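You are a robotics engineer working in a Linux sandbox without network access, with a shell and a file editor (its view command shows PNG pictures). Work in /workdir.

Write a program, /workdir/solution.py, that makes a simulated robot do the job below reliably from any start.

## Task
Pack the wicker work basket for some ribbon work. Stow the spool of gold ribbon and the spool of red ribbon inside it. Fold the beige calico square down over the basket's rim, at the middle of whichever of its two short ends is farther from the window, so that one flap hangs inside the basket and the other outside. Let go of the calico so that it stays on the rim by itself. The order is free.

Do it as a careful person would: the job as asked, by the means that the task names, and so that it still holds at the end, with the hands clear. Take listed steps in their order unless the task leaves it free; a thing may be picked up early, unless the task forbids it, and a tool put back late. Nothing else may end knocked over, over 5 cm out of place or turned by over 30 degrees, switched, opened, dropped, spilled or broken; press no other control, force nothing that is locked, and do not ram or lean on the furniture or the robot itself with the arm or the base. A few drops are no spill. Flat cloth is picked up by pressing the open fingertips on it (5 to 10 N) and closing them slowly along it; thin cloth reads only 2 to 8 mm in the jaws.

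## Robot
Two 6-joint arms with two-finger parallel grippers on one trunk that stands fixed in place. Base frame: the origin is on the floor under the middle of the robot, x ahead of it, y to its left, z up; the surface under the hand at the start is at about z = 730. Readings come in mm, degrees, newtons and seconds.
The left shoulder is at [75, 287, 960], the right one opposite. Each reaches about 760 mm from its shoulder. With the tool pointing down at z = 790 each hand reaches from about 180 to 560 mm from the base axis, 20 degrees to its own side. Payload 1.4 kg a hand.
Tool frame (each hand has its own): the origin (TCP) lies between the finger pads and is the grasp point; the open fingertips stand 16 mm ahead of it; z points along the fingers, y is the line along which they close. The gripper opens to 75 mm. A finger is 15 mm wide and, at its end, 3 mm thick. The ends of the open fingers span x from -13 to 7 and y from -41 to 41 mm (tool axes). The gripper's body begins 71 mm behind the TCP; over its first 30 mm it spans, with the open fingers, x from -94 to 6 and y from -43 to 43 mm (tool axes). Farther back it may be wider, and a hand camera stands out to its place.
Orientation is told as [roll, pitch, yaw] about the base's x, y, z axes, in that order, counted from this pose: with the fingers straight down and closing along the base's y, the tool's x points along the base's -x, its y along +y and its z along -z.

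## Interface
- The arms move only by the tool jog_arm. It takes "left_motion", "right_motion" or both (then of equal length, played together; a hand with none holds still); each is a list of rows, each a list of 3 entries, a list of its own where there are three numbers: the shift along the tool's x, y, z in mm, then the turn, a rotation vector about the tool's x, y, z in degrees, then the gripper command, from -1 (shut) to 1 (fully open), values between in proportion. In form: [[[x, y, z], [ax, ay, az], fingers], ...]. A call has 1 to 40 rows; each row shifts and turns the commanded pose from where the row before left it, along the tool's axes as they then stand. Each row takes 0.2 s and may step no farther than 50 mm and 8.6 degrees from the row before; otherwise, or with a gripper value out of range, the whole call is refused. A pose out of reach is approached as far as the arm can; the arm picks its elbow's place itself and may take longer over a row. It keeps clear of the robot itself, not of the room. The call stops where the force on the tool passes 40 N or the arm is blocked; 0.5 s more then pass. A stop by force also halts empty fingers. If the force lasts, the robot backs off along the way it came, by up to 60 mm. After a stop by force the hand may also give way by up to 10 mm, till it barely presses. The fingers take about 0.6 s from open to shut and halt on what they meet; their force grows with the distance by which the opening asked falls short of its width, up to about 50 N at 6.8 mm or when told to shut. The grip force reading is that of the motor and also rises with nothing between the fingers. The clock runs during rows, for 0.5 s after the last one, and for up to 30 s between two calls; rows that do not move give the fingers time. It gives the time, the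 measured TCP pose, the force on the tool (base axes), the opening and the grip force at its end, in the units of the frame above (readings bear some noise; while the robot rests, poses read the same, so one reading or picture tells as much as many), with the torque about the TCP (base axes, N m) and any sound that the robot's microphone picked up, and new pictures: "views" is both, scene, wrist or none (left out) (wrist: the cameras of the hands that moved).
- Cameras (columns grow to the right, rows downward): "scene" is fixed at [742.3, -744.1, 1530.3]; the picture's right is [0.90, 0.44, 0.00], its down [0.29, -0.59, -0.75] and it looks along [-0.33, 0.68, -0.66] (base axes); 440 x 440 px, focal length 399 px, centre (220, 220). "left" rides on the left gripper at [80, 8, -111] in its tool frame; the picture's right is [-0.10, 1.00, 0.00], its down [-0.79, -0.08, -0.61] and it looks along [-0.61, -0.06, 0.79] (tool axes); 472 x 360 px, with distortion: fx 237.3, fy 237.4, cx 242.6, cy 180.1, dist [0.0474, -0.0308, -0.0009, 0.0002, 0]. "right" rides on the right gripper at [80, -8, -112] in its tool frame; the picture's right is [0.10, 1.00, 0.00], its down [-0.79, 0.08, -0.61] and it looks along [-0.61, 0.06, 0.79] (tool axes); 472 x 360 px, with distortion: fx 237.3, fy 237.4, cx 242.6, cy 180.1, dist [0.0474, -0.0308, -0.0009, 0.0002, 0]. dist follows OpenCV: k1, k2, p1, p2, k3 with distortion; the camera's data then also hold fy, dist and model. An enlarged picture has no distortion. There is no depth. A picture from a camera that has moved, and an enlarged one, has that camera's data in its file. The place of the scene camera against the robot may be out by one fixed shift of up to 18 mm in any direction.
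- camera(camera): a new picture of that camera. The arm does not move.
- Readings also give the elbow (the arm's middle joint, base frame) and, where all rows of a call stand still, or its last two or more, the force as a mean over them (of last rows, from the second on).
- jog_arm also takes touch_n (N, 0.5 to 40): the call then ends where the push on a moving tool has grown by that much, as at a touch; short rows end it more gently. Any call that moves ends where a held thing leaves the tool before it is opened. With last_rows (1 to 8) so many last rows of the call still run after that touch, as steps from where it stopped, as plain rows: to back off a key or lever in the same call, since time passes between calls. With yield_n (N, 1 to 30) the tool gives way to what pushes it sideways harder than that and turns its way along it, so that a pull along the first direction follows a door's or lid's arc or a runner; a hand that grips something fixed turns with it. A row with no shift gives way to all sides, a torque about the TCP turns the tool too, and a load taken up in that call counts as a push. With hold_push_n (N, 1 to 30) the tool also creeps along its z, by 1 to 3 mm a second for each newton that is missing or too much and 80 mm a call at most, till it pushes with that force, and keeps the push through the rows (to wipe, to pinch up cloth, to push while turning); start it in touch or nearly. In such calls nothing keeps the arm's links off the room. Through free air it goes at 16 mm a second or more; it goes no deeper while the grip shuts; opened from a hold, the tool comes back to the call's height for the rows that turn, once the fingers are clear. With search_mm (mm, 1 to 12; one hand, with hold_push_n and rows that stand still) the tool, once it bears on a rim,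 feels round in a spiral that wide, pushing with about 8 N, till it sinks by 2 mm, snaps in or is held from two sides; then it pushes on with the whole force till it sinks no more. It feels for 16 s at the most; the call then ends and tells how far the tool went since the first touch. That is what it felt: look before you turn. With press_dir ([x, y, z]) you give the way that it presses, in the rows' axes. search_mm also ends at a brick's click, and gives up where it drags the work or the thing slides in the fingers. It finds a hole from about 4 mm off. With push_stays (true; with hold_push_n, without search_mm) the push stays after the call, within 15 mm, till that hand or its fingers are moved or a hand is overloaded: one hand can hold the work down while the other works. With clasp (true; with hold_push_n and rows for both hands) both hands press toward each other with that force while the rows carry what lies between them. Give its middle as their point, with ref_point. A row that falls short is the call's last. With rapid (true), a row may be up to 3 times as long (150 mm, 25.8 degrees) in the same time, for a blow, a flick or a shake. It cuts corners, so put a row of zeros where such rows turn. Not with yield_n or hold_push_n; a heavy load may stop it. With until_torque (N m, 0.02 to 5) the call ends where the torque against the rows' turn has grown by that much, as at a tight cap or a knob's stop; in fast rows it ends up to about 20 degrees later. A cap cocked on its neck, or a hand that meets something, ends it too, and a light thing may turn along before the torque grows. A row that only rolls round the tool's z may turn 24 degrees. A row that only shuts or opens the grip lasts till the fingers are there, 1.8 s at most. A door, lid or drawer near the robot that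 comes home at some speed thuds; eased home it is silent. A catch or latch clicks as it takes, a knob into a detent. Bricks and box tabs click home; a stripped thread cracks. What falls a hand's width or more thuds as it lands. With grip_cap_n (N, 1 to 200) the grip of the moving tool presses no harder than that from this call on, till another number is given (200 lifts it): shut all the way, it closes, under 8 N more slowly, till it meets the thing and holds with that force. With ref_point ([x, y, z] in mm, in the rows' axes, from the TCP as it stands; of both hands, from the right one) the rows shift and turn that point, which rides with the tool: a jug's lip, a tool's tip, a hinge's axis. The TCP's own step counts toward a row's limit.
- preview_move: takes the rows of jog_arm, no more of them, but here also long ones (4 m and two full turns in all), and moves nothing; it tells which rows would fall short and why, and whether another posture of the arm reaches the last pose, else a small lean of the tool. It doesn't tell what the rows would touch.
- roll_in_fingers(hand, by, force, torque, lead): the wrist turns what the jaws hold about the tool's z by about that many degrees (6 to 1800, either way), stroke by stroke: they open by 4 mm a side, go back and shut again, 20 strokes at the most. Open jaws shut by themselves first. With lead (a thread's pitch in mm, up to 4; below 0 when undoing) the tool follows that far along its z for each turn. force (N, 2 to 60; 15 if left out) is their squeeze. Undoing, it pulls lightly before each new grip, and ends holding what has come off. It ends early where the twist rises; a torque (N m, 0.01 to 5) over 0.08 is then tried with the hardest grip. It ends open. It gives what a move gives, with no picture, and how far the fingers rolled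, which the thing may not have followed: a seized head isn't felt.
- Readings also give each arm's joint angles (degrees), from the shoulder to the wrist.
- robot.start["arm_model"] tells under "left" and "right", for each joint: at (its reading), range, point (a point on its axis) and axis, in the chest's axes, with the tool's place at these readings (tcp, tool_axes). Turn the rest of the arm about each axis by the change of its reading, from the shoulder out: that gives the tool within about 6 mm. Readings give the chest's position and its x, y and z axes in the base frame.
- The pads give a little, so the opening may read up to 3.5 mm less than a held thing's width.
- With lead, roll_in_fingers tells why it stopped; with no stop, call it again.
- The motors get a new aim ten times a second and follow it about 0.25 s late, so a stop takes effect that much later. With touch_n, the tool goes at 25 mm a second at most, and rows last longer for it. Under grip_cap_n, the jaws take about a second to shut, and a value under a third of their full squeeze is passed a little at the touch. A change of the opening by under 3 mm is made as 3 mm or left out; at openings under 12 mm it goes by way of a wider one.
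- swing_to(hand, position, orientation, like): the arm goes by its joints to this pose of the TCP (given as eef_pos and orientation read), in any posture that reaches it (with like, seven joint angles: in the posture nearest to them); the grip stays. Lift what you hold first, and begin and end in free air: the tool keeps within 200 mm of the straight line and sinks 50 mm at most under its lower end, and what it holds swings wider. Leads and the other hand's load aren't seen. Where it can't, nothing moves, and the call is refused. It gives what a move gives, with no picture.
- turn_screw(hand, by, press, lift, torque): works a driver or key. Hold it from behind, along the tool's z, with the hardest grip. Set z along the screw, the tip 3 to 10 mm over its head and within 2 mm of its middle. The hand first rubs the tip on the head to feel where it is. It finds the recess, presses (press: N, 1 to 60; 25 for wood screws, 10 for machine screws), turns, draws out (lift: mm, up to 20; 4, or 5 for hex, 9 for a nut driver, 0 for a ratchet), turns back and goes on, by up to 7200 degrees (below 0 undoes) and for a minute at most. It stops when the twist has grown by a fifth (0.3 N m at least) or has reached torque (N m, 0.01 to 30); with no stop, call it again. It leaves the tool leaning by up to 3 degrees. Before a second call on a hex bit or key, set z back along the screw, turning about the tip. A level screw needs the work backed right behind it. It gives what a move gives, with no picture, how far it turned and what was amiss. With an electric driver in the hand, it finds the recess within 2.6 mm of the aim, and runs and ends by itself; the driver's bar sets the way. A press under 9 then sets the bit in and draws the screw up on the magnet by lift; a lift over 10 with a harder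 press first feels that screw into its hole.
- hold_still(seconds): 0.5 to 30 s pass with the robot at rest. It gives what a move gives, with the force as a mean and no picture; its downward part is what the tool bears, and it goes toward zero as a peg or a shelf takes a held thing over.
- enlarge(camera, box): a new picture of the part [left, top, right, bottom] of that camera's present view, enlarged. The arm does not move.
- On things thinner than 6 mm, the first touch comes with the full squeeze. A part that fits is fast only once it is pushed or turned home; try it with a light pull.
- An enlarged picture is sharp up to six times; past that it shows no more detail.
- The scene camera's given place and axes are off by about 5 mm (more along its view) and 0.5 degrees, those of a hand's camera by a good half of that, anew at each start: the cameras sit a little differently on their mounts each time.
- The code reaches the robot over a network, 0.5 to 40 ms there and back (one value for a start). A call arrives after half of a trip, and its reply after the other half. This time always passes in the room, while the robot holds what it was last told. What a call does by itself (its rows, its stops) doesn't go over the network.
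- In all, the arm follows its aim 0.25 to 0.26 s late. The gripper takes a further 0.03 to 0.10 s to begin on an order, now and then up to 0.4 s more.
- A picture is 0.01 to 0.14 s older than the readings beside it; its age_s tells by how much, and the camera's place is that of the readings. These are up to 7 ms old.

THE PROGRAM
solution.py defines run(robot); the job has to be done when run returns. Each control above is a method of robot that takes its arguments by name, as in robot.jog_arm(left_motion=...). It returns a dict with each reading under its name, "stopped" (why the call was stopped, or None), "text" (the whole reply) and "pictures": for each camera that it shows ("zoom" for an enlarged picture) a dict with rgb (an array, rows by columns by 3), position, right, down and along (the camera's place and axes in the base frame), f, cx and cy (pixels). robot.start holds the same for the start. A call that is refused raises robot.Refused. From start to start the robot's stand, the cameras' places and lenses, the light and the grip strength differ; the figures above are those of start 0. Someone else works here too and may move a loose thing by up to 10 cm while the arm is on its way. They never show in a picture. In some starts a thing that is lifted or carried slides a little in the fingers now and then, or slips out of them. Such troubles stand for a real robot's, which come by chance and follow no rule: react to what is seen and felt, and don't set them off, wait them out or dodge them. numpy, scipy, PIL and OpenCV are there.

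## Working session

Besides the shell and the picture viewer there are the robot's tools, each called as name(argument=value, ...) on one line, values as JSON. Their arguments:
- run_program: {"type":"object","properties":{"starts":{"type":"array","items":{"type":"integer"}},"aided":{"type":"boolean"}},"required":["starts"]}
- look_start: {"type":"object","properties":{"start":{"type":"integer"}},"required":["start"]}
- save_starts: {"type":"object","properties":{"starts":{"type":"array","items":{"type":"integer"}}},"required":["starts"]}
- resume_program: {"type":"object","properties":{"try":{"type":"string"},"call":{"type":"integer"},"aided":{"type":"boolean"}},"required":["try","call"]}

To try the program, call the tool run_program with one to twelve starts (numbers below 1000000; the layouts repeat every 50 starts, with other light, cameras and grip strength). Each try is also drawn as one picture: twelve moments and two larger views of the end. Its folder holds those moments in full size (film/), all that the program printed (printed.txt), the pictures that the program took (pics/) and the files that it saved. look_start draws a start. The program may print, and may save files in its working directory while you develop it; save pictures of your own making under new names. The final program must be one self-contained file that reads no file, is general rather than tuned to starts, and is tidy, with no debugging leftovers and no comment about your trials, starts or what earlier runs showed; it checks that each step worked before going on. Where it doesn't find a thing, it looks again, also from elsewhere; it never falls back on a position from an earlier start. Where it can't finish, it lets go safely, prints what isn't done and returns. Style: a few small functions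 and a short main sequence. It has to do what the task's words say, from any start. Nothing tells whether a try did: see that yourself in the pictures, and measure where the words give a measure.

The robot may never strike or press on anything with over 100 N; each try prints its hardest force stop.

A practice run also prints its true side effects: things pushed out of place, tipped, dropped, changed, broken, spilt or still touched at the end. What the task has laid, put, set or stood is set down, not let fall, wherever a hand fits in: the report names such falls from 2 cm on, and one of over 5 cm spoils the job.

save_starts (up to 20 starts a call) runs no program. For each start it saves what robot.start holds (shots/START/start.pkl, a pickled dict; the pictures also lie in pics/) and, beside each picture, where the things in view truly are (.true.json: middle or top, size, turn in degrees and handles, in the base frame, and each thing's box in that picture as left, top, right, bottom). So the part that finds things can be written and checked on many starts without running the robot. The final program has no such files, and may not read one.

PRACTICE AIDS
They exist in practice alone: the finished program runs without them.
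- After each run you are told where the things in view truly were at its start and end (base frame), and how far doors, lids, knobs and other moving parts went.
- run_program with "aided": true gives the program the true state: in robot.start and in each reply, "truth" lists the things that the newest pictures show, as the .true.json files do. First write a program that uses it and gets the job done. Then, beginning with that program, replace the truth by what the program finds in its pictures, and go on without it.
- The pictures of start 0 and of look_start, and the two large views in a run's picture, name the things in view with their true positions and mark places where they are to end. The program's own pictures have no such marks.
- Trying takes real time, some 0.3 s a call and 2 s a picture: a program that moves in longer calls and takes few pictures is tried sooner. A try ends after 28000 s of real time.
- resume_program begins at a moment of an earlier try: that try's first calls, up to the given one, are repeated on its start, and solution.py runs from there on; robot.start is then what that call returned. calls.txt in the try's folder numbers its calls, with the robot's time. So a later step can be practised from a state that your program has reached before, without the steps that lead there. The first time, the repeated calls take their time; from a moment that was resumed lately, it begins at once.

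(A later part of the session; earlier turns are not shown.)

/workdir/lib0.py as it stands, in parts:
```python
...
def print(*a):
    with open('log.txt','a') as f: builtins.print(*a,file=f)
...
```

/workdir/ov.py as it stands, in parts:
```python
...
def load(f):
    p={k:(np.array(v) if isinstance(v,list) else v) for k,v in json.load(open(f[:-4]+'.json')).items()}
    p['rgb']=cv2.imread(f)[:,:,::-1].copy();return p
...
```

```bash
cd /workdir && cat src/job.py; cat b.sh; cat src/dev.py
```

```text
# ---------------------------------------------------------------- finding things

class Bench:
    """The two arms, the cameras and what has been seen of the things."""

    def __init__(self, robot):
        self.robot = robot
        self.left, self.right = Arm(robot, 'left'), Arm(robot, 'right')
        self.scene_offset = np.zeros(3)
        self.window = None  # its bearing
        self.basket = self.first_seen = self.home = None  # the basket now, at first, and before it was slid
        self.spools = {}  # colour: its middle and axis, as last seen on the table
        self.stowed = {}  # colour: its middle, in the basket's own axes
        self.sighted, self.handled = set(), set()  # what a hand has measured where it is now, and what one has touched
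        self.misses = []  # where a spool stood, and the grasp that did not get it
        self.left_error = np.zeros(3)  # where the left hand measures things, less where the scene camera does
        self.drift = 0.0  # how far left of its aim the basket ends when it is slid
        self.pinch_tilt, self.pinched_edge = -6.0, None

    def scene(self, around, half):
        """The scene camera's picture of the table round a point, with the camera's place corrected."""
        whole = self.robot.start['pictures']['scene']
        corners = np.vstack([circle(at_height(around - self.scene_offset, z), UP, half) for z in (TABLE, RIM)])
        pixels, size = project(whole, corners), np.array(whole['rgb'].shape[1::-1])
        low = np.clip(pixels.min(0), 0, size - 80)
        high = np.clip(pixels.max(0), low + 80, size)
        picture = self.robot.enlarge(camera='scene', box=[int(v) for v in (*low, *high)])['pictures']['zoom']
        return dict(picture, position=picture['position'] + self.scene_offset)

    def search(self, name, seek, enough, likely, half=450):
        """Looks round the likely place and then over the whole work area.

        The scene camera looks first and, failing that, each hand's: once for a guess and again closely.
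        """
        for around, half in ((likely, half), (WORK_AREA, 450)):
            for arm in (None, *sorted((self.left, self.right), key=lambda arm: apart(arm.shoulder, around))):
                look = arm.overview if arm else self.scene
                guess = seek(look(around, half), around, half)[1]
                found = seek(look(guess, 220), guess, min(half, 260))
                if arm:
                    arm.park()
                if found[0] > enough:
                    return found[1:]
        raise Trouble(f'{name} is not to be seen')

    def find_basket(self):
        self.basket = self.search('the basket', basket_in, 0.42, self.basket.centre if self.basket else WORK_AREA)[1]
        self.first_seen = self.first_seen or self.basket
        return self.basket

    def bare_share(self, corners):
        """How much bare table shows where a thing with these corners was seen. An arm in the way adds nothing."""
        view = View(self.scene(corners.mean(0), 220), corners.mean(0), 260)
        return mean_under(view.stuff('wood'), cv2.erode(view.silhouette(corners), np.ones((7, 7))))

    def check_basket(self):
        if self.bare_share(self.basket.corners()) > 0.06:
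            raise Trouble('the basket has moved')

    def find_spool(self, colour):
        """The spool's middle and axis. Once it has been handled it may lie on its side, near where the hand was."""
        handled = colour in self.handled
        axes = [UP] + [heading(a) for a in range(0, 180, 10) if handled]
        likely = self.spools[colour][0] if colour in self.spools else WORK_AREA
        seek = lambda *where: spool_in(*where, colour, axes)
        found = self.search(f'the {colour} spool', seek, 0.42, likely, 150 if handled else 450)
        if colour not in self.sighted or apart(found[0], likely) > 45:
            self.spools[colour] = found
            self.sighted.discard(colour)
        return self.spools[colour]


def find_window(bench):
    """Looks round the room with the hand cameras for the window's bearing."""
    for arm, toward in ((bench.left, -10), (bench.right, 0), (bench.left, 60), (bench.right, -60)):
        arm.travel((at_height(arm.shoulder + 420 * heading(toward), 1180), attitude(toward, 80)))
        share, direction = window_in(arm.picture())
        arm.park()
        if share > 0.02:
            bench.window = direction
            return
    raise Trouble('the window is not to be seen')


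def sight_spool(arm, colour, middle, toward, tilt):
    """Hovers behind a standing spool until two looks agree. Gives its top as this hand measures it."""
    top, last = at_height(middle, TABLE + SPOOL_HEIGHT), None
    axes = attitude(toward, min(tilt, 38))
    hover = lambda back: arm.near(top - back * axes[:, 2], axes)
    arm.travel(hover(130))
    for _ in range(8):
        arm.move(hover(75))
        fit, top = spool_top_in(arm.picture(), top, colour)
        if fit < 0.42 or abs(top[2] - TABLE - SPOOL_HEIGHT) > 45:
            raise Trouble('no spool stands where it was seen')
        if last is not None and np.linalg.norm(top - last) < 4:
            return top
        last = top
    raise Trouble('the spool does not keep still')


def align_scene_camera(bench):
    """Corrects the scene camera's place by a spool that both it and the right hand see."""
    arm = bench.right

    def scene_sighting(middle):
        picture = bench.scene(middle, 120)
        fit, top = flange_in(picture, at_height(middle, TABLE + SPOOL_HEIGHT))
        ray = top - picture['position']
        return fit, top + ray * (TABLE + SPOOL_HEIGHT - top[2]) / ray[2]

    for colour in COLOURS:
        middle, _ = bench.find_spool(colour)
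        fit, before = scene_sighting(middle)
        if fit > 0.6:
            top = sight_spool(arm, colour, middle, arm.facing(middle), 32)
            arm.park()
            fit, after = scene_sighting(top)
            if fit < 0.6 or apart(before, after) > 5:
                raise Trouble('the spool has moved')
            bench.scene_offset = at_height(bench.scene_offset + top - after, 0)
            bench.spools.clear()
            return


# ---------------------------------------------------------------- the calico

PINCH_FROM_EDGE = JAWS / 2 + 7
PINCH_ASIDE = 18.0  # the fingers are wedges that widen to the right, so the tips belong left of the middle


def hover_over_calico(bench):
    """Brings the open left hand low over the middle of the calico's edge next to the basket.

    Gives the spot under the hand and how far that is from the edge.
    """
    arm, basket = bench.left, bench.basket
    points = bench.search('the calico', lambda *where: calico_in(*where, basket), 0.15, basket.point(-300))[1]
    bare, flat = bench.bare_share(points), 'calico' not in bench.handled
    if bare > 0.5:
        raise Trouble('the table is bare where the calico seemed to lie')
    along, across, _ = basket.local(points).T
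    near, far = np.percentile(along, [1, 99])
    seen = edge = max(far, near + CALICO_SIDE * flat)  # the basket may hide this edge from the scene camera
    for look in range(4):
        pinch = min(edge - PINCH_FROM_EDGE, -BASKET_HALF[0] - 55)
        spot = at_height(basket.point(pinch, np.percentile(across, [3, 97]).mean() + PINCH_ASIDE), TABLE)
        if look == 0:
            arm.travel(arm.pose(spot + 150 * UP, basket.yaw, -90, bench.pinch_tilt))
        arm.arrive(arm.pose(spot + 38 * UP, basket.yaw, -90, bench.pinch_tilt), step=15)
        ahead = calico_edge_in(arm.picture(), spot, basket.axes[0], 12)
        if ahead is None:
            raise Trouble("the calico's edge is not where it was seen")
        edge, before = pinch + ahead, edge
        if abs(edge - before) < 4:
            break
    if bench.bare_share(points) > bare + 0.06:
        raise Trouble('the calico has moved')
    if flat:
        bench.left_error = np.clip(edge - seen, -20, 20) * basket.axes[0]
    return spot, ahead


def pinch_calico(bench):
    """Presses the fingertips on the calico, closes them slowly along it and lifts the fold that they gather.

    Gives the length of cloth behind the pinch. A miss drags the calico along with the one fingertip
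    that bore on it, which tells how to lean the hand next time.
    """
    arm, yaw = bench.left, bench.basket.yaw
    spot, from_edge = hover_over_calico(bench)
    edge = spot @ heading(yaw) + from_edge
    if bench.pinched_edge is not None:
        bench.pinch_tilt = np.clip(bench.pinch_tilt - 4 * np.sign(edge - bench.pinched_edge), -14, 6)
    above = lambda height: arm.pose(spot + height * UP, yaw, -90, bench.pinch_tilt)
    arm.move(above(20), step=8)
    bench.handled.add('calico')
    arm.fingers(JAWS, 7, hold_push_n=8)
    arm.opening = 0
    arm.play([(np.zeros(3), np.zeros(3), opening) for opening in [*np.linspace(JAWS, 0, 23)[1:], 0]], hold_push_n=8)
    arm.way_back = [above(120), above(35)]
    behind = at_height(arm.pos - 110 * heading(yaw), TABLE)
    tail = 110 + (calico_edge_in(arm.picture(), behind, -heading(yaw), 70) or 40)
    arm.move((arm.pos + 50 * UP, arm.axes))
    bench.pinched_edge = edge if arm.width < 0.8 else None
    if arm.width < 0.8:
        raise Trouble('the pinch took no cloth')
    return tail


def fold_over_rim(bench, tail):
    """Draws the pinched calico up the near wall and down into the basket, and lets go.

    On the way up the fingers lean back as far as they can, so that the cloth's corners droop ahead of it.
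    """
    arm, basket = bench.left, bench.basket
    radius = np.clip(tail - 93, 42, 67)  # from the rim to the pinch, for two equal flaps

    def tips_at(inward, up, lean=10, aside=PINCH_ASIDE / 3):
        tips = basket.point(inward - RIM_LINE, aside, up) + bench.left_error
        axes = arm.pose(tips + 10 * UP, basket.yaw, -90, lean)[1]
        return arm.pose(tips - 16 * axes[:, 2], basket.yaw, -90, lean)

    tilt = arm.least_tilt(basket.point(radius - RIM_LINE) + bench.left_error, basket.yaw, -90, 10)
    end = min(130, 180 - tilt - np.degrees(np.arcsin(32 * np.cos(np.radians(tilt)) / radius)))
    arc = [tips_at(radius * np.sin(a), radius * np.cos(a)) for a in np.radians([37, *np.linspace(60, end, 4)])]
    way_out = [tips_at(radius, 15), tips_at(radius - 10, 80)]
    way_up = [tips_at(inward, up, -20, PINCH_ASIDE)
              for inward, up in ((-90, 40), (-45, radius + 21), (-5, radius + 28), (radius / 2, radius + 25))]
    arm.move(way_up[0])
    bench.check_basket()
    arm.move(*way_up[1:3])
    arm.move(way_up[3])
    arm.arrive(arc[0], within=5)
    arm.arrive(*arc[1:], within=5)
    arm.way_back = []
    arm.fingers(20)
    arm.move(*way_out, step=12)


def calico_hangs(bench):
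    """Whether the calico covers the middle of the near rim, with a fair part of it outside.

    The rest of the square then has to hang inside.
    """
    arm, basket = bench.left, bench.basket
    rim = [basket.point(inward - RIM_LINE, across) for inward in (-7, 7) for across in (-35, 35)]
    view = View(bench.scene(basket.point(-RIM_LINE), 150), basket.point(-RIM_LINE), 80)
    bare = mean_under(view.stuff('wicker'), view.silhouette(rim))
    arm.travel(arm.pose(basket.point(-RIM_LINE - 90, 0, 100), basket.yaw, 0, 12))
    flap = flap_in(arm.picture(), basket)
    arm.park()
    if bare < 0.5 and flap < 40:
        raise Trouble('too little of it hangs outside')
    return bare < 0.5 and flap < 245


def hang_calico(bench):
    basket = bench.find_basket()
    if bench.window is None:
        find_window(bench)
    if heading(bench.window) @ basket.axes[0] < 0:
        raise Trouble('the end farther from the window is out of reach')
    if 'calico' not in bench.handled or not calico_hangs(bench):
        fold_over_rim(bench, pinch_calico(bench))
        bench.left.park()
        bench.find_basket()
        if not calico_hangs(bench):
            raise Trouble('the calico does not hang on the rim')


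def stroke_calico(bench, length):
    """Presses the fingertips on the calico on top of the rim and slides it along, so far to the left.

    The jaws are turned a little from the rim's line, so that one tip or the other is sure to bear on it.
    """
    arm, basket = bench.left, bench.basket
    rim = basket.point(-RIM_LINE - 3) + bench.left_error
    tilt, rows = arm.least_tilt(rim + 30 * UP, basket.yaw, 20), int(abs(length) / 4) + 1
    axes, arm.opening = attitude(basket.yaw, tilt, 20), 56
    start = rim - length / 2 * basket.axes[1] - axes @ [-3, 0, 16]
    arm.travel(arm.near(start + 110 * UP, axes))
    arm.arrive(arm.near(start + 55 * UP, axes), step=15, within=5)
    bench.check_basket()
    arm.arrive(arm.pose(start + 12 * UP, basket.yaw, 20, tilt))
    bench.home = bench.home or basket
    press = dict(hold_push_n=5, press_dir=list(map(float, -UP @ arm.axes)))
    arm.fingers(arm.opening, 6, **press)
    arm.play([(length / rows * basket.axes[1] @ arm.axes, np.zeros(3), arm.opening)] * rows, **press)
    arm.move(arm.near(arm.pos + 60 * UP, arm.axes))
    arm.park()


def centre_calico(bench):
    """Brings the calico back to the middle of the end, from which it creeps while the basket is slid."""
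    for tolerance in (20, 25, 30, 35):
        basket = bench.find_basket()
        offset = calico_offset_in(bench.scene(basket.point(-RIM_LINE), 150), basket)
        if offset is None:
            raise Trouble('no calico shows on the rim')
        if abs(offset) < tolerance:
            return
        stroke_calico(bench, -offset - 15 * np.sign(offset))  # the soft joints take up the excess
    raise Trouble('the calico does not come to the middle')


# ---------------------------------------------------------------- the basket

def slide_basket(bench, goal):
    """One stroke toward the goal, with the rim held at the near end or, to go sideways, at the left side."""
    arm, basket = bench.left, bench.basket
    along, across, _ = np.abs(basket.local(goal.centre))
    by_side = across > along and arm.least_tilt(basket.point(0, BASKET_HALF[1]), basket.yaw) < 40
    handle, twist, opening = ((0, BASKET_HALF[1] - 4, -12), 0, 48) if by_side else ((-RIM_LINE - 6, 0, -12), -90, 64)
    held = lambda place: place.point(*handle) + bench.left_error
    lean_for = lambda *places: max(arm.least_tilt(held(place) + 6 * UP, place.yaw, twist) for place in places)
    if lean_for(basket, goal) > 28 and along > 150:
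        goal = basket.toward(goal, 130 / along)
    aim = Basket(goal.point(0, -bench.drift), goal.yaw)
    start, end, tilt = held(basket), held(aim), lean_for(basket, aim)
    grip, release = arm.pose(start, basket.yaw, twist, tilt), arm.pose(end, goal.yaw, twist, tilt)
    arm.opening = opening
    arm.travel(arm.near(start + 130 * UP, grip[1]))
    arm.arrive(arm.near(start + 55 * UP, grip[1]), step=15, within=5)
    bench.check_basket()
    if arm.arrive(grip) > 8:
        raise Trouble('the hand has met something')
    arm.fingers(0, 3, grip_cap_n=20)
    if not 5 < arm.width < 40:
        raise Trouble('the jaws did not take the rim')
< truncated lines 312-342 >
...ull, aside), first.yaw) for pull in range(0, 241, 20) for aside in range(0, 76, 15)]
    places = [place for place in places if place.point(-RIM_LINE)[0] > 295 and apart(place.centre, now.centre) > 20]
    return min([now] + places, key=cost)


def bring_basket(bench, colour):
    for _ in range(3):
        place = place_for_packing(bench, colour)
        if place is bench.basket:
            return
        slide_basket(bench, place)


def return_basket(bench):
    bench.find_basket()
    home = bench.home or bench.basket
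    for _ in range(3):
        if apart(bench.basket.centre, home.centre) > 27 or abs(bench.basket.yaw - home.yaw) > 15:
            slide_basket(bench, home)
    if apart(bench.basket.centre, home.centre) > 35 or abs(bench.basket.yaw - home.yaw) > 20:
        raise Trouble('the basket does not come to its place')


# ---------------------------------------------------------------- the spools

SPOTS = list(itertools.product((-68, -52, -36, 12, 28, 48, 68, 88), (-28, 28)))  # in the basket's own axes
FLANGE_IN_JAWS = np.array([-8.0, 0.0, -6.0])
CORE_IN_JAWS = np.array([-12.0, 0.0, 4.0])
HAND_CAMERA = np.array([80.0, 0.0, -111.0])
HAND_OUTLINE = np.array(
    [[x, y, z] for y in (-41, 41) for z in np.linspace(16, -71, 7) for x in (7, -13 + 0.93 * (z - 16))]
    + [HAND_CAMERA + corner for corner in itertools.product((-15, 15), (-22, 0, 22), (-15, 15))])


def crowding(bench, colour, *poses):
    """A cost that grows as the open hand and its camera near the table, the basket's wall or the other spool."""
    points = np.vstack([pos + HAND_OUTLINE @ axes.T for pos, axes in poses])
    gap = lambda level, top: np.hypot(np.maximum(level, 0), np.maximum(points[:, 2] - top, 0)).min()
    gaps = [gap(np.abs(bench.basket.outside(points) + 9) - 9, RIM), gap(0, TABLE - 8)]
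    for other, (middle, _) in bench.spools.items():
        middle = bench.basket.point(*bench.stowed[other]) if other in bench.stowed else middle
        if other != colour:
            gaps.append(gap(np.linalg.norm((points - middle)[:, :2], axis=1) - SPOOL_RADIUS, FLOOR + SPOOL_HEIGHT))
    return 0.4 * max(0, 16 - min(gaps)) ** 2 if min(gaps) > 1 else np.inf


Plan = collections.namedtuple('Plan', 'cost grasp run_up spot')
NO_PLAN = Plan(400, None, 0, None)


class Grasp:
    """A way to hold a spool: a standing one across its top flange, a lying one across its core.

    A standing spool that the hand has tipped since it took it lands on its edge and rocks back from there.
    """

    def __init__(self, arm, toward, tilt, twist, standing, tipped=0.0):
        self.arm, self.toward, self.tilt, self.twist, self.standing = arm, toward, tilt, twist, standing
        self.axes = attitude(toward, tilt, twist)
        top = (SPOOL_HEIGHT / 2 + min(8, 0.5 * abs(tipped))) * UP - 1.3 * tipped * heading(toward)
        self.hold = top - self.axes @ FLANGE_IN_JAWS if standing else -self.axes @ CORE_IN_JAWS

    def at(self, middle, back=0.0, up=0.0):
        """The hand's pose for a spool with this middle, or so far back and up from it."""
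        return middle + self.hold - back * heading(self.toward) + up * UP, self.axes

    def approach(self, middle, run_up):
        """The poses before the hold: level from behind a flange, so that it centres itself, else along the fingers."""
        if self.standing:
            return [self.arm.near(*self.at(middle, run_up, 50)), self.at(middle, run_up)]
        return [(middle + self.hold - back * self.axes[:, 2], self.axes) for back in (110, 55)]


def plan_place(bench, colour, held):
    """The best free spot in the basket, with the grasp turned so that it reaches there and keeps clear.

    The first spool belongs beyond the middle, so that the hand need not reach over it with the second.
    """
    best, arm, wanted = NO_PLAN, held.arm, -52 if bench.stowed else 28
    for spot in sorted(SPOTS, key=lambda spot: abs(spot[0] - wanted)):
        middle = at_height(bench.basket.point(*spot), FLOOR + SPOOL_HEIGHT / 2)
        room = min([apart(spot, other) - 2 * SPOOL_RADIUS for other in bench.stowed.values()] + [28])
        for turn, change in itertools.product((0, -15, 15), sorted(range(-27, 28, 3), key=abs)):
            tilt = held.tilt + change
            strain = 0.3 * abs(turn) + abs(change) + 2 * max(0, tilt - 34)
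            cost = 0.4 * abs(spot[0] - wanted) + 1.5 * (28 - room) + strain
            if room > 12 and cost < best.cost:
                grasp = Grasp(arm, arm.facing(middle) + turn, tilt, held.twist, held.standing, change)
                if arm.reaches(*grasp.at(middle)):
                    cost += crowding(bench, colour, grasp.at(middle), grasp.at(middle, 15, 30))
                    if cost < best.cost:
                        best = Plan(cost, grasp, 0, middle)
    return best


def pick_cost(bench, colour, grasp, run_up):
    """Low for a grasp that leans little, keeps clear, has the spool in sight and has not failed before."""
    arm, middle = grasp.arm, bench.spools[colour][0]
    approach = grasp.approach(middle, run_up)
    sight = np.linspace(middle, approach[-1][0] + grasp.axes @ HAND_CAMERA, 14)
    hidden = np.any((bench.basket.outside(sight) < 8) & (sight[:, 2] < RIM))
    misses = sum(apart(place, middle) < 25 and old.arm is arm and abs(old.toward - grasp.toward) < 15
                 for place, old in bench.misses)
    askew = 0.3 * abs(grasp.toward - arm.facing(middle)) + 0.1 * abs(grasp.twist)
    strain = grasp.tilt + 2 * max(0, grasp.tilt - 36) + askew - 0.4 * run_up
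    unaligned = arm.sign * (3 if grasp.standing else 30)  # the scene camera is aligned with the right hand
    return strain + unaligned + crowding(bench, colour, *approach, grasp.at(middle)) + 70 * hidden + 30 * misses


def plan_pick(bench, colour, arms=None):
    """The best grasp that also reaches on to a free spot in the basket."""
    middle, axis = bench.spools[colour]
    best, standing = NO_PLAN, axis[2] > 0.5
    for arm in arms or (bench.right, bench.left):
        picks = [NO_PLAN]
        for toward in arm.facing(middle) + np.arange(-30, 31, 10):
            for tilt in range(32 if standing else 16, 72, 2):
                twist = 0 if standing else (90 - bearing(axis @ attitude(toward, tilt))) % 180 - 90
                grasp = Grasp(arm, toward, tilt, twist, standing)
                if arm.reaches(*grasp.at(middle)):
                    picks += [Plan(pick_cost(bench, colour, grasp, run_up), grasp, run_up, None) for run_up in (42, 22)]
                    break
        pick = min(picks, key=lambda plan: plan.cost)
        place = plan_place(bench, colour, pick.grasp) if pick.grasp else NO_PLAN
        if place.grasp and pick.cost + place.cost < best.cost:
            best = Plan(pick.cost + place.cost, pick.grasp, pick.run_up, place.spot)
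    return best


def pick_spool(bench, colour, plan):
    """Takes the spool and lifts it higher than the rim. Gives the grasp and the error of the hand's readings."""
    (cost, grasp, run_up, _), arm = plan, plan.grasp.arm
    seen = middle = bench.spools[colour][0]
    if grasp.standing:
        seen = sight_spool(arm, colour, middle, grasp.toward, grasp.tilt) - SPOOL_HEIGHT / 2 * UP
        bench.spools[colour] = at_height(seen, middle[2]), UP
        bench.sighted.add(colour)
        cost, grasp, run_up, _ = plan_pick(bench, colour, [arm])
    else:
        arm.travel(arm.near(*grasp.at(middle, 40, 150)))
    moved = apart(seen, middle) > 25
    if grasp is None or moved and cost > plan.cost + 20:
        raise Trouble('the spool has moved')
    bench.sighted.discard(colour)
    bench.handled.add(colour)
    if arm.arrive(*grasp.approach(seen, run_up)) > 8:
        raise Trouble('the hand has met something')
    if grasp.standing:
        fit, aside = ribbon_in(arm.picture(), seen, colour)
        if fit < 0.3 or abs(aside) > 16:
            raise Trouble('the spool is not ahead of the jaws')
    arm.arrive(grasp.at(seen), step=8)
    arm.fingers(0, 5, grip_cap_n=16)
    if arm.width < (62 if grasp.standing else 45):
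        raise Trouble('the jaws did not take the spool')
    lift = [arm.near(*grasp.at(seen, back, up)) for back, up in ((0, 25), (15, 122))]
    arm.way_back = [*lift[::-1], grasp.at(seen)]
    arm.move(*lift)
    return grasp, (seen - middle) * [not moved, not moved, 1]


def place_spool(bench, colour, held, error):
    """Sets the held spool down on the basket's floor, lets go and looks that it stays there."""
    arm = held.arm
    bench.check_basket()
    _, grasp, _, middle = plan_place(bench, colour, held)
    bench.spools[colour], goal = (middle, UP), middle + error
    above = lambda back, up: arm.pose(grasp.at(goal, back, up)[0], grasp.toward, grasp.twist, grasp.tilt)
    arm.arrive(above(5, 112), step=18, within=6)
    arm.way_back.insert(0, above(5, 112))
    if colour in LOOSE_ENDS:  # held high over the basket, the spool draws its ribbon in over the rim
        high = grasp.at(goal, 0, RIM - FLOOR + LOOSE_ENDS[colour])[0]
        tilt = min(arm.least_tilt(high, grasp.toward, grasp.twist, grasp.tilt), 62)
        arm.move(arm.near(high, attitude(grasp.toward, tilt, grasp.twist)), above(5, 112), step=18)
    bench.check_basket()
    arm.arrive(above(0, 25), step=12)
    arm.arrive(grasp.at(goal, 0, -3), step=6, within=4)
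    arm.way_back = []
    arm.fingers(JAWS, 3)
    arm.move(above(8, 50), arm.near(*grasp.at(goal, 40, 85)), step=10)
    if held.standing:
        fit, found = flange_in(arm.picture(), goal + SPOOL_HEIGHT / 2 * UP)
    else:
        fit, found = ribbon_in(arm.picture(), goal, colour)[0], goal
    if fit > 0.42 and bench.basket.outside(found - error) < -30:
        bench.stowed[colour] = bench.basket.local(found - error)
    arm.park()


def stow_spool(bench, colour):
    """Stows the spool wherever it is now: after a mishap it may lie on its side, or in the basket already."""
    for again in (False, True):
        if colour in bench.stowed:
            return
        middle, _ = bench.find_spool(colour)
        if bench.find_basket().outside(middle) < -20:
            bench.stowed[colour] = bench.basket.local(middle)
            return
        if again:
            raise Trouble('the spool did not stay in the basket')
        bring_basket(bench, colour)
        plan = plan_pick(bench, colour)
        if not plan.grasp:
            raise Trouble('no hand gets it into the basket')
        try:
            held = pick_spool(bench, colour, plan)
        except Trouble:
            bench.misses.append((middle, plan.grasp))
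            raise
        place_spool(bench, colour, *held)


# ---------------------------------------------------------------- the job

def attempt(bench, step, *details, tries=4):
    """Tries a step until it works, with the hands cleared in between. Gives the last trouble, if it never did."""
    for _ in range(tries):
        try:
            return step(bench, *details)
        except (Trouble, bench.robot.Refused) as error:
            trouble = str(error)
        for arm in (bench.left, bench.right) * 2:
            try:
                arm.withdraw()
            except (Trouble, bench.robot.Refused):
                pass
    return trouble


def survey(bench):
    for arm in (bench.left, bench.right):
        arm.park()
    align_scene_camera(bench)
    for colour in COLOURS:
        bench.find_spool(colour)


def run(robot):
    bench = Bench(robot)
    attempt(bench, survey)
    troubles = {'calico on the rim': attempt(bench, hang_calico, tries=6)}
    for colour in COLOURS * 2:
        troubles[f'{colour} spool in the basket'] = attempt(bench, stow_spool, colour)
    attempt(bench, return_basket)
    troubles['calico on the rim'] = attempt(bench, hang_calico, tries=3) or attempt(bench, centre_calico, tries=2)
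    troubles['basket back in its place'] = attempt(bench, return_basket)
    for part, trouble in troubles.items():
        print(f'NOT DONE: {part}: {trouble}' if trouble else f'done: {part}')
cd /workdir && python3 mk.py src/head.py src/arm.py src/see.py src/job.py src/dev.py && python3 -c "import ast;ast.parse(open('solution.py').read())" && echo built

# ================= dev harness
import pickle, builtins
def log(*a):
    with open('log.txt','a') as f: builtins.print(*a,file=f)
class Spy:
    def __init__(s,robot):
        s.r=robot;s.start=robot.start;s.Refused=robot.Refused;s.n=0;s.tag='';s.last=robot.start;s.k=0
    def __getattr__(s,name):
        f=getattr(s.r,name)
        def call(**k):
            import sys
            fr=sys._getframe(1);names=[]
            while fr and len(names)<5 and fr.f_code.co_name not in('run','_run'): names.append(fr.f_code.co_name);fr=fr.f_back
            tag='<'.join(n for n in names if n not in('play','<listcomp>','<genexpr>'))
            try: r=f(**k)
            except s.Refused as e:
                log('REFUSED',tag,e);raise
            s.n+=1;s.last=r
            if name=='jog_arm':
                for h in('left','right'):
                    if h+'_motion' in k:
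                        log(s.n,tag,h[0],'t',r['time'],'n',len(k[h+'_motion']),r[h+'_eef_pos'],r[h+'_orientation'],'F',r[h+'_wrist_force'],'w',r[h+'_gripper_width'],r[h+'_gripper_force'],'q',np.int32(r[h+'_joint angles']).tolist(),r['stopped'] or '',[l for l in r['text'].split('\n') if 'sound' in l or 'short' in l] or '')
            for cam,p in (r.get('pictures') or {}).items():
                s.k+=1
                d={a:b for a,b in r.items() if a not in('pictures','text')};d['pic']=p;d['tag']=tag;d['cam']=k.get('camera',cam)
                pickle.dump(d,open(f'p{s.k:03d}.pkl','wb'));log(s.n,'   pic',s.k,d['cam'],tag)
            return r
        return call
def _ti(self,*a):
    Exception.__init__(self,*a);log('TROUBLE',*a)
Trouble.__init__=_ti
def _wrap(name):
    f=globals()[name]
    def g(*a,**k):
        r=f(*a,**k)
        def sh(v):
            if isinstance(v,Basket): return (int(v.centre[0]),int(v.centre[1]),'yaw',round(float(v.yaw),1))
            if isinstance(v,Grasp): return (v.arm.side,round(float(v.toward)),v.tilt,round(float(v.twist)),bool(v.standing))
            if isinstance(v,np.ndarray): return np.round(v,1).tolist() if v.size<4 else v.shape
            if isinstance(v,(float,np.floating)): return round(float(v),3)
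            return v
        log('      =',name,[x for x in a if isinstance(x,str)],[sh(v) for v in r] if isinstance(r,tuple) else sh(r))
        return r
    globals()[name]=g
for _n in('basket_in','spool_in','flange_in','calico_in','window_in','calico_hangs','calico_edge_in','place_for_packing','pick_spool','ribbon_in','flap_in','calico_offset_in','pinch_calico'): _wrap(_n)
_bs=Bench.bare_share
def _bs2(self,c):
    r=_bs(self,c);log('      = bare',round(float(r),3));return r
Bench.bare_share=_bs2
_run=run
def run(robot):
    spy=Spy(robot)
    log('START',start_id(robot))
    try: _run(spy)
    except Exception:
        import traceback;log(traceback.format_exc());raise
```

```bash
cd /workdir && sed -n 305,348p src/job.py; cat cams.py; cat mk.py; cat sm.py
```

```text
    arm.arrive(arm.near(start + 55 * UP, grip[1]), step=15, within=5)
    bench.check_basket()
    if arm.arrive(grip) > 8:
        raise Trouble('the hand has met something')
    arm.fingers(0, 3, grip_cap_n=20)
    if not 5 < arm.width < 40:
        raise Trouble('the jaws did not take the rim')
    bench.home = bench.home or basket
    arm.arrive((start + 6 * UP, grip[1]), (end + 6 * UP, release[1]), release, step=9, within=7)
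    arm.move((arm.pos + 12 * heading(bearing(start - end)), arm.axes))  # eases the soft wrist, or it springs on
    arm.fingers(opening)
    arm.move((arm.pos - 70 * arm.axes[:, 2], arm.axes))
    arm.park()
    bench.drift = np.clip(bench.drift + 0.7 * goal.local(bench.find_basket().centre)[1], -20, 20)


def place_for_packing(bench, colour):
    """Where the basket is best packed: where it is, or drawn past the spools to where the calico lay."""
    now, first = bench.basket, bench.first_seen
    waiting = {other: middle for other, (middle, _) in bench.spools.items() if other not in bench.stowed}
    gap = lambda place: min(place.outside(middle) for middle in waiting.values()) - SPOOL_RADIUS

    def cost(place):
        trial, stowing = copy.copy(bench), 0
        trial.basket, trial.stowed = place, dict(bench.stowed)
        for weight, other in zip((1, 0.5), sorted(waiting, key=lambda other: other != colour)):
            plan = plan_pick(trial, other)
            stowing += weight * plan.cost
            if plan.grasp:
                trial.stowed[other] = place.local(plan.spot)
        if place is now:
            return stowing
        least = min(gap(now.toward(place, part)) for part in (0.3, 0.5, 0.75, 1))
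        effort = (45 if bench.home else 20) + 0.02 * apart(place.centre, now.centre)
        too_far_left = max(0, first.local(place.centre)[1] - 30)
        return stowing + effort + too_far_left + max(0, 20 - least) + 500 * (least < min(gap(now), 12) - 4)

    places = [Basket(first.point(-pull, aside), first.yaw) for pull in range(0, 241, 20) for aside in range(0, 76, 15)]
    places = [place for place in places if place.point(-RIM_LINE)[0] > 295 and apart(place.centre, now.centre) > 20]
    return min([now] + places, key=cost)


def bring_basket(bench, colour):
    for _ in range(3):
import glob,json,pickle,numpy as np,re,os
def cams():
    C={}
    for f in glob.glob('shots/*/start.pkl'):
        p=pickle.load(open(f,'rb'))['pictures']['scene'];C[int(f.split('/')[1])]=p
    for f in glob.glob('runs/*/pics/000_scene.json'):
        s=int(f.split('start')[1].split('/')[0])
        if s not in C: C[s]={k:np.array(v) for k,v in json.load(open(f)).items()}
    return C
if __name__=='__main__':
    C=cams();R=[]
    for s,p in C.items():
        d=np.array(p['position'])-[560,50,760]
        R.append((round(np.degrees(np.arctan2(d[1],d[0]))),round(np.degrees(np.arctan2(d[2],np.hypot(*d[:2])))),round(np.linalg.norm(d)),s))
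    R.sort();print(len(R));print(' '.join(f'{s}:{a}/{e}/{r}' for a,e,r,s in R))
    m=pickle.load(open('shots/0/start.pkl','rb'))['arm_model']
    print(json.dumps(m['left'],default=lambda a:np.round(a,1).tolist())[:1500])
import sys,pickle,os
ids={}
for d in os.listdir('shots'):
    s=pickle.load(open(f'shots/{d}/start.pkl','rb'));ids[tuple(float(v) for v in s['left_eef_pos'])]=int(d)
src=''.join(open(f).read() for f in sys.argv[1:])
src+=f"\nIDS={ids!r}\ndef start_id(robot): return IDS.get(tuple(robot.start['left_eef_pos']))\n"
open('solution.py','w').write(src)
import sys,glob,re,os
# summary of runs: troubles and key figures
for d in sorted(glob.glob(sys.argv[1]),key=lambda s:(s.split('_')[0],int(s.split('start')[-1]))):
    if not os.path.exists(d+'/log.txt'): print(d,'no log');continue
    L=open(d+'/log.txt').read().split('\n');n='';out=[]
    for l in L:
        m=re.match(r'(\d+) ',l)
        if m: n=m.group(1)
        if l.startswith('TROUBLE') or l.startswith('REFUSED') or 'Error' in l: out.append(f'[{n}] '+l.replace('TROUBLE ','')[:70])
        m=re.search(r'\[["\'](.*(sound|short).*)',l)
        if m and not (out and out[-1].endswith('SHORT')): out.append(f'[{n}] '+('SHORT' if 'short' in l else m.group(1)[:70]))
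        m=re.search(r'= calico_edge_in \[\] (.*)',l)
        if m: out.append('e'+m.group(1))
        m=re.search(r'^\d+ pinch_calico.* w ([\d.]+)',l)
        if m: out.append('w'+m.group(1))
        m=re.search(r'= (ribbon_in|pinch_calico|flap_in) \[.*?\] (.*)',l)
        if m: out.append(m.group(1)[0]+re.sub(r'(\d\d\.|[1-9]\.)\d+',r'\1',m.group(2)).replace(', ',','))
    print(d.split('/')[-1],' '.join(out))
```

```bash
cd /workdir && ls runs/050_start105 | head -20; ls shots/105 shots/105/pics; python3 - <<'E'
import pickle
d=pickle.load(open('shots/105/start.pkl','rb'))
import json
print(json.dumps(d['arm_model'],default=str)[:3000])
E
```

```text
calls.txt
film
film.png
log.txt
p001.pkl
p002.pkl
p003.pkl
p004.pkl
p005.pkl
p006.pkl
p007.pkl
p008.pkl
p009.pkl
p010.pkl
p011.pkl
p012.pkl
p013.pkl
p014.pkl
p015.pkl
p016.pkl
shots/105:
pics
start.pkl

shots/105/pics:
000_left.json
000_left.png
000_left.true.json
000_right.json
000_right.png
000_right.true.json
000_scene.json
000_scene.png
000_scene.true.json
{"left": {"at": [22.18, 1.48, 0.0, 90.59, 87.38, 89.52, 22.26], "range": [[-148.0, 173.0], [-88.0, 118.0], [0.0, 0.0], [2.0, 175.0], [-88.0, 88.0], [2.0, 178.0], [-118.0, 118.0]], "point": [[60.0, 300.0, -40.9], [78.5, 292.4, 0.0], [78.5, 292.4, 0.0], [84.8, 289.8, 263.9], [313.6, 196.6, 315.0], [350.8, 181.5, 241.4], [314.4, 196.0, 205.7]], "axis": [[0.0, 0.0, -1.0], [0.3774, 0.926, 0.0], [0.0, 0.0, 0.0], [0.3774, 0.926, 0.0], [0.3774, 0.926, 0.0], [0.926, -0.3774, 0.0095], [-0.0057, 0.0114, 0.9999]], "slides": [false, false, false, false, false, false, false], "tcp": [271.2, 194.4, 74.5], "tool_axes": [[-1.0, -0.0015, -0.0056], [-0.0015, 0.9999, -0.0114], [0.0057, -0.0114, -0.9999]]}, "right": {"at": [-24.93, 5.8, 0.0, 92.08, 81.94, 90.65, -24.62], "range": [[-148.0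, 173.0], [-88.0, 118.0], [0.0, 0.0], [2.0, 175.0], [-88.0, 88.0], [2.0, 178.0], [-118.0, 118.0]], "point": [[60.0, -300.0, -40.9], [78.1, -308.4, 0.0], [78.1, -308.4, 0.0], [102.3, -319.6, 262.6], [329.9, -425.4, 288.5], [365.9, -442.2, 214.6], [330.0, -425.9, 179.2]], "axis": [[0.0, 0.0, 1.0], [0.4215, 0.9068, 0.0], [0.0, 0.0, 0.0], [0.4215, 0.9068, 0.0], [0.4215, 0.9068, 0.0], [-0.9068, 0.4215, -0.0032], [-0.0019, -0.0116, -0.9999]], "slides": [false, false, false, false, false, false, false], "tcp": [285.8, -427.2, 48.3], "tool_axes": [[-1.0, 0.0053, 0.0018], [0.0053, 0.9999, -0.0117], [-0.0019, -0.0116, -0.9999]]}}
```

save_starts(starts=[1019,1020,1021,1022,1023,1024,1025,1026,1027,1028,1029,1030,1031,1032,1033,1034,1035,1036,1037,1038])

```text
shots/1019: start.pkl, pics/000_scene.true.json, pics/000_right.true.json, pics/000_left.true.json
shots/1020: start.pkl, pics/000_scene.true.json, pics/000_right.true.json, pics/000_left.true.json
shots/1021: start.pkl, pics/000_scene.true.json, pics/000_right.true.json, pics/000_left.true.json
shots/1022: start.pkl, pics/000_scene.true.json, pics/000_right.true.json, pics/000_left.true.json
shots/1023: start.pkl, pics/000_scene.true.json, pics/000_right.true.json, pics/000_left.true.json
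shots/1024: start.pkl, pics/000_scene.true.json, pics/000_right.true.json, pics/000_left.true.json
shots/1025: start.pkl, pics/000_scene.true.json, pics/000_right.true.json, pics/000_left.true.json
shots/1026: start.pkl, pics/000_scene.true.json, pics/000_right.true.json, pics/000_left.true.json
shots/1027: start.pkl, pics/000_scene.true.json, pics/000_right.true.json, pics/000_left.true.json
shots/1028: start.pkl, pics/000_scene.true.json, pics/000_right.true.json, pics/000_left.true.json
shots/1029: start.pkl, pics/000_scene.true.json, pics/000_right.true.json, pics/000_left.true.json
shots/1030: start.pkl, pics/000_scene.true.json, pics/000_right.true.json, pics/000_left.true.json
shots/1031: start.pkl, pics/000_scene.true.json, pics/000_right.true.json, pics/000_left.true.json
shots/1032: start.pkl, pics/000_scene.true.json, pics/000_right.true.json, pics/000_left.true.json
shots/1033: start.pkl, pics/000_scene.true.json, pics/000_right.true.json, pics/000_left.true.json
shots/1034: start.pkl, pics/000_scene.true.json, pics/000_right.true.json, pics/000_left.true.json
shots/1035: start.pkl, pics/000_scene.true.json, pics/000_right.true.json, pics/000_left.true.json
shots/1036: start.pkl, pics/000_scene.true.json, pics/000_right.true.json, pics/000_left.true.json
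shots/1037: start.pkl, pics/000_scene.true.json, pics/000_right.true.json, pics/000_left.true.json
shots/1038: start.pkl, pics/000_scene.true.json, pics/000_right.true.json, pics/000_left.true.json
```

save_starts(starts=[1039,1040,1041,1042,1043,1044,1045,1046,1047,1048,1049,1050,1051,1052,1053,1054,1055,1056,1057,1058])

```text
shots/1039: start.pkl, pics/000_scene.true.json, pics/000_right.true.json, pics/000_left.true.json
shots/1040: start.pkl, pics/000_scene.true.json, pics/000_right.true.json, pics/000_left.true.json
shots/1041: start.pkl, pics/000_scene.true.json, pics/000_right.true.json, pics/000_left.true.json
shots/1042: start.pkl, pics/000_scene.true.json, pics/000_right.true.json, pics/000_left.true.json
shots/1043: start.pkl, pics/000_scene.true.json, pics/000_right.true.json, pics/000_left.true.json
shots/1044: start.pkl, pics/000_scene.true.json, pics/000_right.true.json, pics/000_left.true.json
shots/1045: start.pkl, pics/000_scene.true.json, pics/000_right.true.json, pics/000_left.true.json
shots/1046: start.pkl, pics/000_scene.true.json, pics/000_right.true.json, pics/000_left.true.json
shots/1047: start.pkl, pics/000_scene.true.json, pics/000_right.true.json, pics/000_left.true.json
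shots/1048: start.pkl, pics/000_scene.true.json, pics/000_right.true.json, pics/000_left.true.json
shots/1049: start.pkl, pics/000_scene.true.json, pics/000_right.true.json, pics/000_left.true.json
shots/1050: start.pkl, pics/000_scene.true.json, pics/000_right.true.json, pics/000_left.true.json
shots/1051: start.pkl, pics/000_scene.true.json, pics/000_right.true.json, pics/000_left.true.json
shots/1052: start.pkl, pics/000_scene.true.json, pics/000_right.true.json, pics/000_left.true.json
shots/1053: start.pkl, pics/000_scene.true.json, pics/000_right.true.json, pics/000_left.true.json
shots/1054: start.pkl, pics/000_scene.true.json, pics/000_right.true.json, pics/000_left.true.json
shots/1055: start.pkl, pics/000_scene.true.json, pics/000_right.true.json, pics/000_left.true.json
shots/1056: start.pkl, pics/000_scene.true.json, pics/000_right.true.json, pics/000_left.true.json
shots/1057: start.pkl, pics/000_scene.true.json, pics/000_right.true.json, pics/000_left.true.json
shots/1058: start.pkl, pics/000_scene.true.json, pics/000_right.true.json, pics/000_left.true.json
```

save_starts(starts=[1059,1060,1061,1062,1063,1064,1065,1066,1067,1068,1069,1070,1071,1072,1073,1074,1075,1076,1077,1078])

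```text
shots/1059: start.pkl, pics/000_scene.true.json, pics/000_right.true.json, pics/000_left.true.json
shots/1060: start.pkl, pics/000_scene.true.json, pics/000_right.true.json, pics/000_left.true.json
shots/1061: start.pkl, pics/000_scene.true.json, pics/000_right.true.json, pics/000_left.true.json
shots/1062: start.pkl, pics/000_scene.true.json, pics/000_right.true.json, pics/000_left.true.json
shots/1063: start.pkl, pics/000_scene.true.json, pics/000_right.true.json, pics/000_left.true.json
shots/1064: start.pkl, pics/000_scene.true.json, pics/000_right.true.json, pics/000_left.true.json
shots/1065: start.pkl, pics/000_scene.true.json, pics/000_right.true.json, pics/000_left.true.json
shots/1066: start.pkl, pics/000_scene.true.json, pics/000_right.true.json, pics/000_left.true.json
shots/1067: start.pkl, pics/000_scene.true.json, pics/000_right.true.json, pics/000_left.true.json
shots/1068: start.pkl, pics/000_scene.true.json, pics/000_right.true.json, pics/000_left.true.json
shots/1069: start.pkl, pics/000_scene.true.json, pics/000_right.true.json, pics/000_left.true.json
shots/1070: start.pkl, pics/000_scene.true.json, pics/000_right.true.json, pics/000_left.true.json
shots/1071: start.pkl, pics/000_scene.true.json, pics/000_right.true.json, pics/000_left.true.json
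shots/1072: start.pkl, pics/000_scene.true.json, pics/000_right.true.json, pics/000_left.true.json
shots/1073: start.pkl, pics/000_scene.true.json, pics/000_right.true.json, pics/000_left.true.json
shots/1074: start.pkl, pics/000_scene.true.json, pics/000_right.true.json, pics/000_left.true.json
shots/1075: start.pkl, pics/000_scene.true.json, pics/000_right.true.json, pics/000_left.true.json
shots/1076: start.pkl, pics/000_scene.true.json, pics/000_right.true.json, pics/000_left.true.json
shots/1077: start.pkl, pics/000_scene.true.json, pics/000_right.true.json, pics/000_left.true.json
shots/1078: start.pkl, pics/000_scene.true.json, pics/000_right.true.json, pics/000_left.true.json
```

save_starts(starts=[1079,1080,1081,1082,1083,1084,1085,1086,1087,1088,1089,1090,1091,1092,1093,1094,1095,1096,1097,1098])

```text
shots/1079: start.pkl, pics/000_scene.true.json, pics/000_right.true.json, pics/000_left.true.json
shots/1080: start.pkl, pics/000_scene.true.json, pics/000_right.true.json, pics/000_left.true.json
shots/1081: start.pkl, pics/000_scene.true.json, pics/000_right.true.json, pics/000_left.true.json
shots/1082: start.pkl, pics/000_scene.true.json, pics/000_right.true.json, pics/000_left.true.json
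shots/1083: start.pkl, pics/000_scene.true.json, pics/000_right.true.json, pics/000_left.true.json
shots/1084: start.pkl, pics/000_scene.true.json, pics/000_right.true.json, pics/000_left.true.json
shots/1085: start.pkl, pics/000_scene.true.json, pics/000_right.true.json, pics/000_left.true.json
shots/1086: start.pkl, pics/000_scene.true.json, pics/000_right.true.json, pics/000_left.true.json
shots/1087: start.pkl, pics/000_scene.true.json, pics/000_right.true.json, pics/000_left.true.json
shots/1088: start.pkl, pics/000_scene.true.json, pics/000_right.true.json, pics/000_left.true.json
shots/1089: start.pkl, pics/000_scene.true.json, pics/000_right.true.json, pics/000_left.true.json
shots/1090: start.pkl, pics/000_scene.true.json, pics/000_right.true.json, pics/000_left.true.json
shots/1091: start.pkl, pics/000_scene.true.json, pics/000_right.true.json, pics/000_left.true.json
shots/1092: start.pkl, pics/000_scene.true.json, pics/000_right.true.json, pics/000_left.true.json
shots/1093: start.pkl, pics/000_scene.true.json, pics/000_right.true.json, pics/000_left.true.json
shots/1094: start.pkl, pics/000_scene.true.json, pics/000_right.true.json, pics/000_left.true.json
shots/1095: start.pkl, pics/000_scene.true.json, pics/000_right.true.json, pics/000_left.true.json
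shots/1096: start.pkl, pics/000_scene.true.json, pics/000_right.true.json, pics/000_left.true.json
shots/1097: start.pkl, pics/000_scene.true.json, pics/000_right.true.json, pics/000_left.true.json
shots/1098: start.pkl, pics/000_scene.true.json, pics/000_right.true.json, pics/000_left.true.json
```

```bash
cd /workdir && python3 cams.py | head -2
```

```text
193
106:-129/51/1125 1094:-129/52/1115 1078:-127/50/1108 70:-126/49/1149 49:-126/50/1101 1043:-126/50/1101 1054:-126/50/1110 80:-125/50/1129 1073:-125/51/1102 32:-123/50/1114 1077:-119/52/1109 109:-119/53/1110 1088:-118/50/1110 66:-117/50/1462 13:-116/50/1127 79:-115/49/1100 15:-115/51/1109 1052:-114/48/1158 1034:-114/52/1099 1039:-109/48/1096 43:-109/54/1094 26:-108/45/1152 1027:-108/52/1094 14:-107/50/1152 1074:-104/46/1143 1024:-103/48/1141 4:-102/46/1469 68:-102/49/1142 103:-101/45/1082 1085:-100/43/1115 1081:-99/45/1144 72:-99/46/1116 27:-99/49/1081 1017:-98/44/1087 76:-98/45/1141 44:-98/47/1077 64:-97/44/1146 1097:-95/46/1084 110:-94/41/1458 56:-93/36/1138 10:-93/41/1108 1048:-93/44/1072 1056:-93/45/1139 61:-93/46/1080 36:-93/47/1138 1060:-93/53/1110 1053:-93/54/1067 1004:-92/35/1107 111:-92/51/1081 58:-92/51/1132 1010:-92/52/1108 101:-90/41/1103 78:-90/41/1111 1030:-89/42/1105 1021:-89/46/1056 28:-89/49/1110 5:-88/37/1062 1033:-88/38/1452 45:-88/41/1108 1022:-88/50/1109 77:-88/51/1414 7:-87/43/1097 1014:-86/43/1132 100:-85/32/1124 59:-85/34/1038 1067:-85/41/1065 24:-85/47/1128 1082:-85/52/1053 1075:-83/50/1084 34:-82/37/1049 108:-82/44/1119 1087:-82/46/1043 1025:-82/46/1082 71:-82/54/1045 1059:-81/44/1040 38:-81/52/1099 1093:-81/56/1061 73:-80/38/1399 9:-80/45/1394 2:-80/49/1117 1028:-79/39/1095 1031:-79/40/1110 1091:-79/56/1039 0:-77/43/1121 1080:-77/46/1082 1001:-76/39/1069 6:-75/40/1118 74:-75/42/1118 20:-74/43/1099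 1086:-74/45/1099 46:-74/48/1397 29:-74/51/1049 1096:-73/45/1040 1055:-72/37/1028 19:-72/44/1063 1029:-71/41/1031 1036:-71/47/1092 30:-70/40/1061 104:-68/33/1071 18:-68/46/1106 1051:-67/45/1054 51:-67/49/1058 17:-67/51/1394 1057:-66/38/1043 50:-66/38/1097 1:-66/56/1058 1076:-62/36/1053 37:-62/36/1326 41:-62/44/1339 54:-62/51/1075 1032:-61/40/973 63:-60/45/1392 1062:-59/41/1086 1071:-59/42/966 1079:-57/47/1010 1046:-57/48/1007 1068:-56/48/1080 48:-55/38/981 1023:-55/57/1019 1005:-54/38/984 1047:-54/40/989 60:-54/50/1056 1037:-53/40/948 1084:-53/41/1345 1003:-53/48/963 1066:-52/36/1033 69:-51/38/1355 1009:-51/39/941 39:-50/44/988 1061:-50/49/998 1049:-49/40/975 3:-47/40/925 53:-47/40/927 11:-47/42/1335 55:-47/45/1341 1035:-44/41/982 1065:-44/43/933 1072:-44/44/1028 1008:-44/49/1015 75:-43/56/1005 35:-42/46/988 107:-40/55/999 8:-38/40/980 1050:-37/43/1020 1000:-36/44/1020 67:-29/46/944 1063:-28/40/1296 57:-28/42/939 1018:-26/52/1009 1064:-22/51/959 1058:-21/47/939 1040:-20/52/951 52:-17/43/1284 1089:-15/53/935 1083:-12/40/935 1098:-11/42/888 1041:-7/53/873 16:-4/42/920 1006:-4/45/927 1095:-1/44/921 1020:1/41/1223 62:3/47/1276 81:5/52/886 40:13/45/840 31:13/56/888 1045:22/46/876 1012:24/45/856 1026:27/61/888 21:33/56/850 23:41/57/886 22:43/49/861 102:44/49/810 1092:46/46/843 42:49/62/912 1016:51/53/871 1069:56/52/841 25:56/59/874 1007:57/62/890 65:63/58/867 1013:66/57/868 1042:66/57/884 47:68/58/889 1002:70/69/908 1019:71/63/898 1011:73/51/1221 1044:73/62/892 12:82/55/851 1015:84/51/855 1090:90/64/891 33:91/58/889 1038:107/63/923 1070:110/69/936 105:126/40/902
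```

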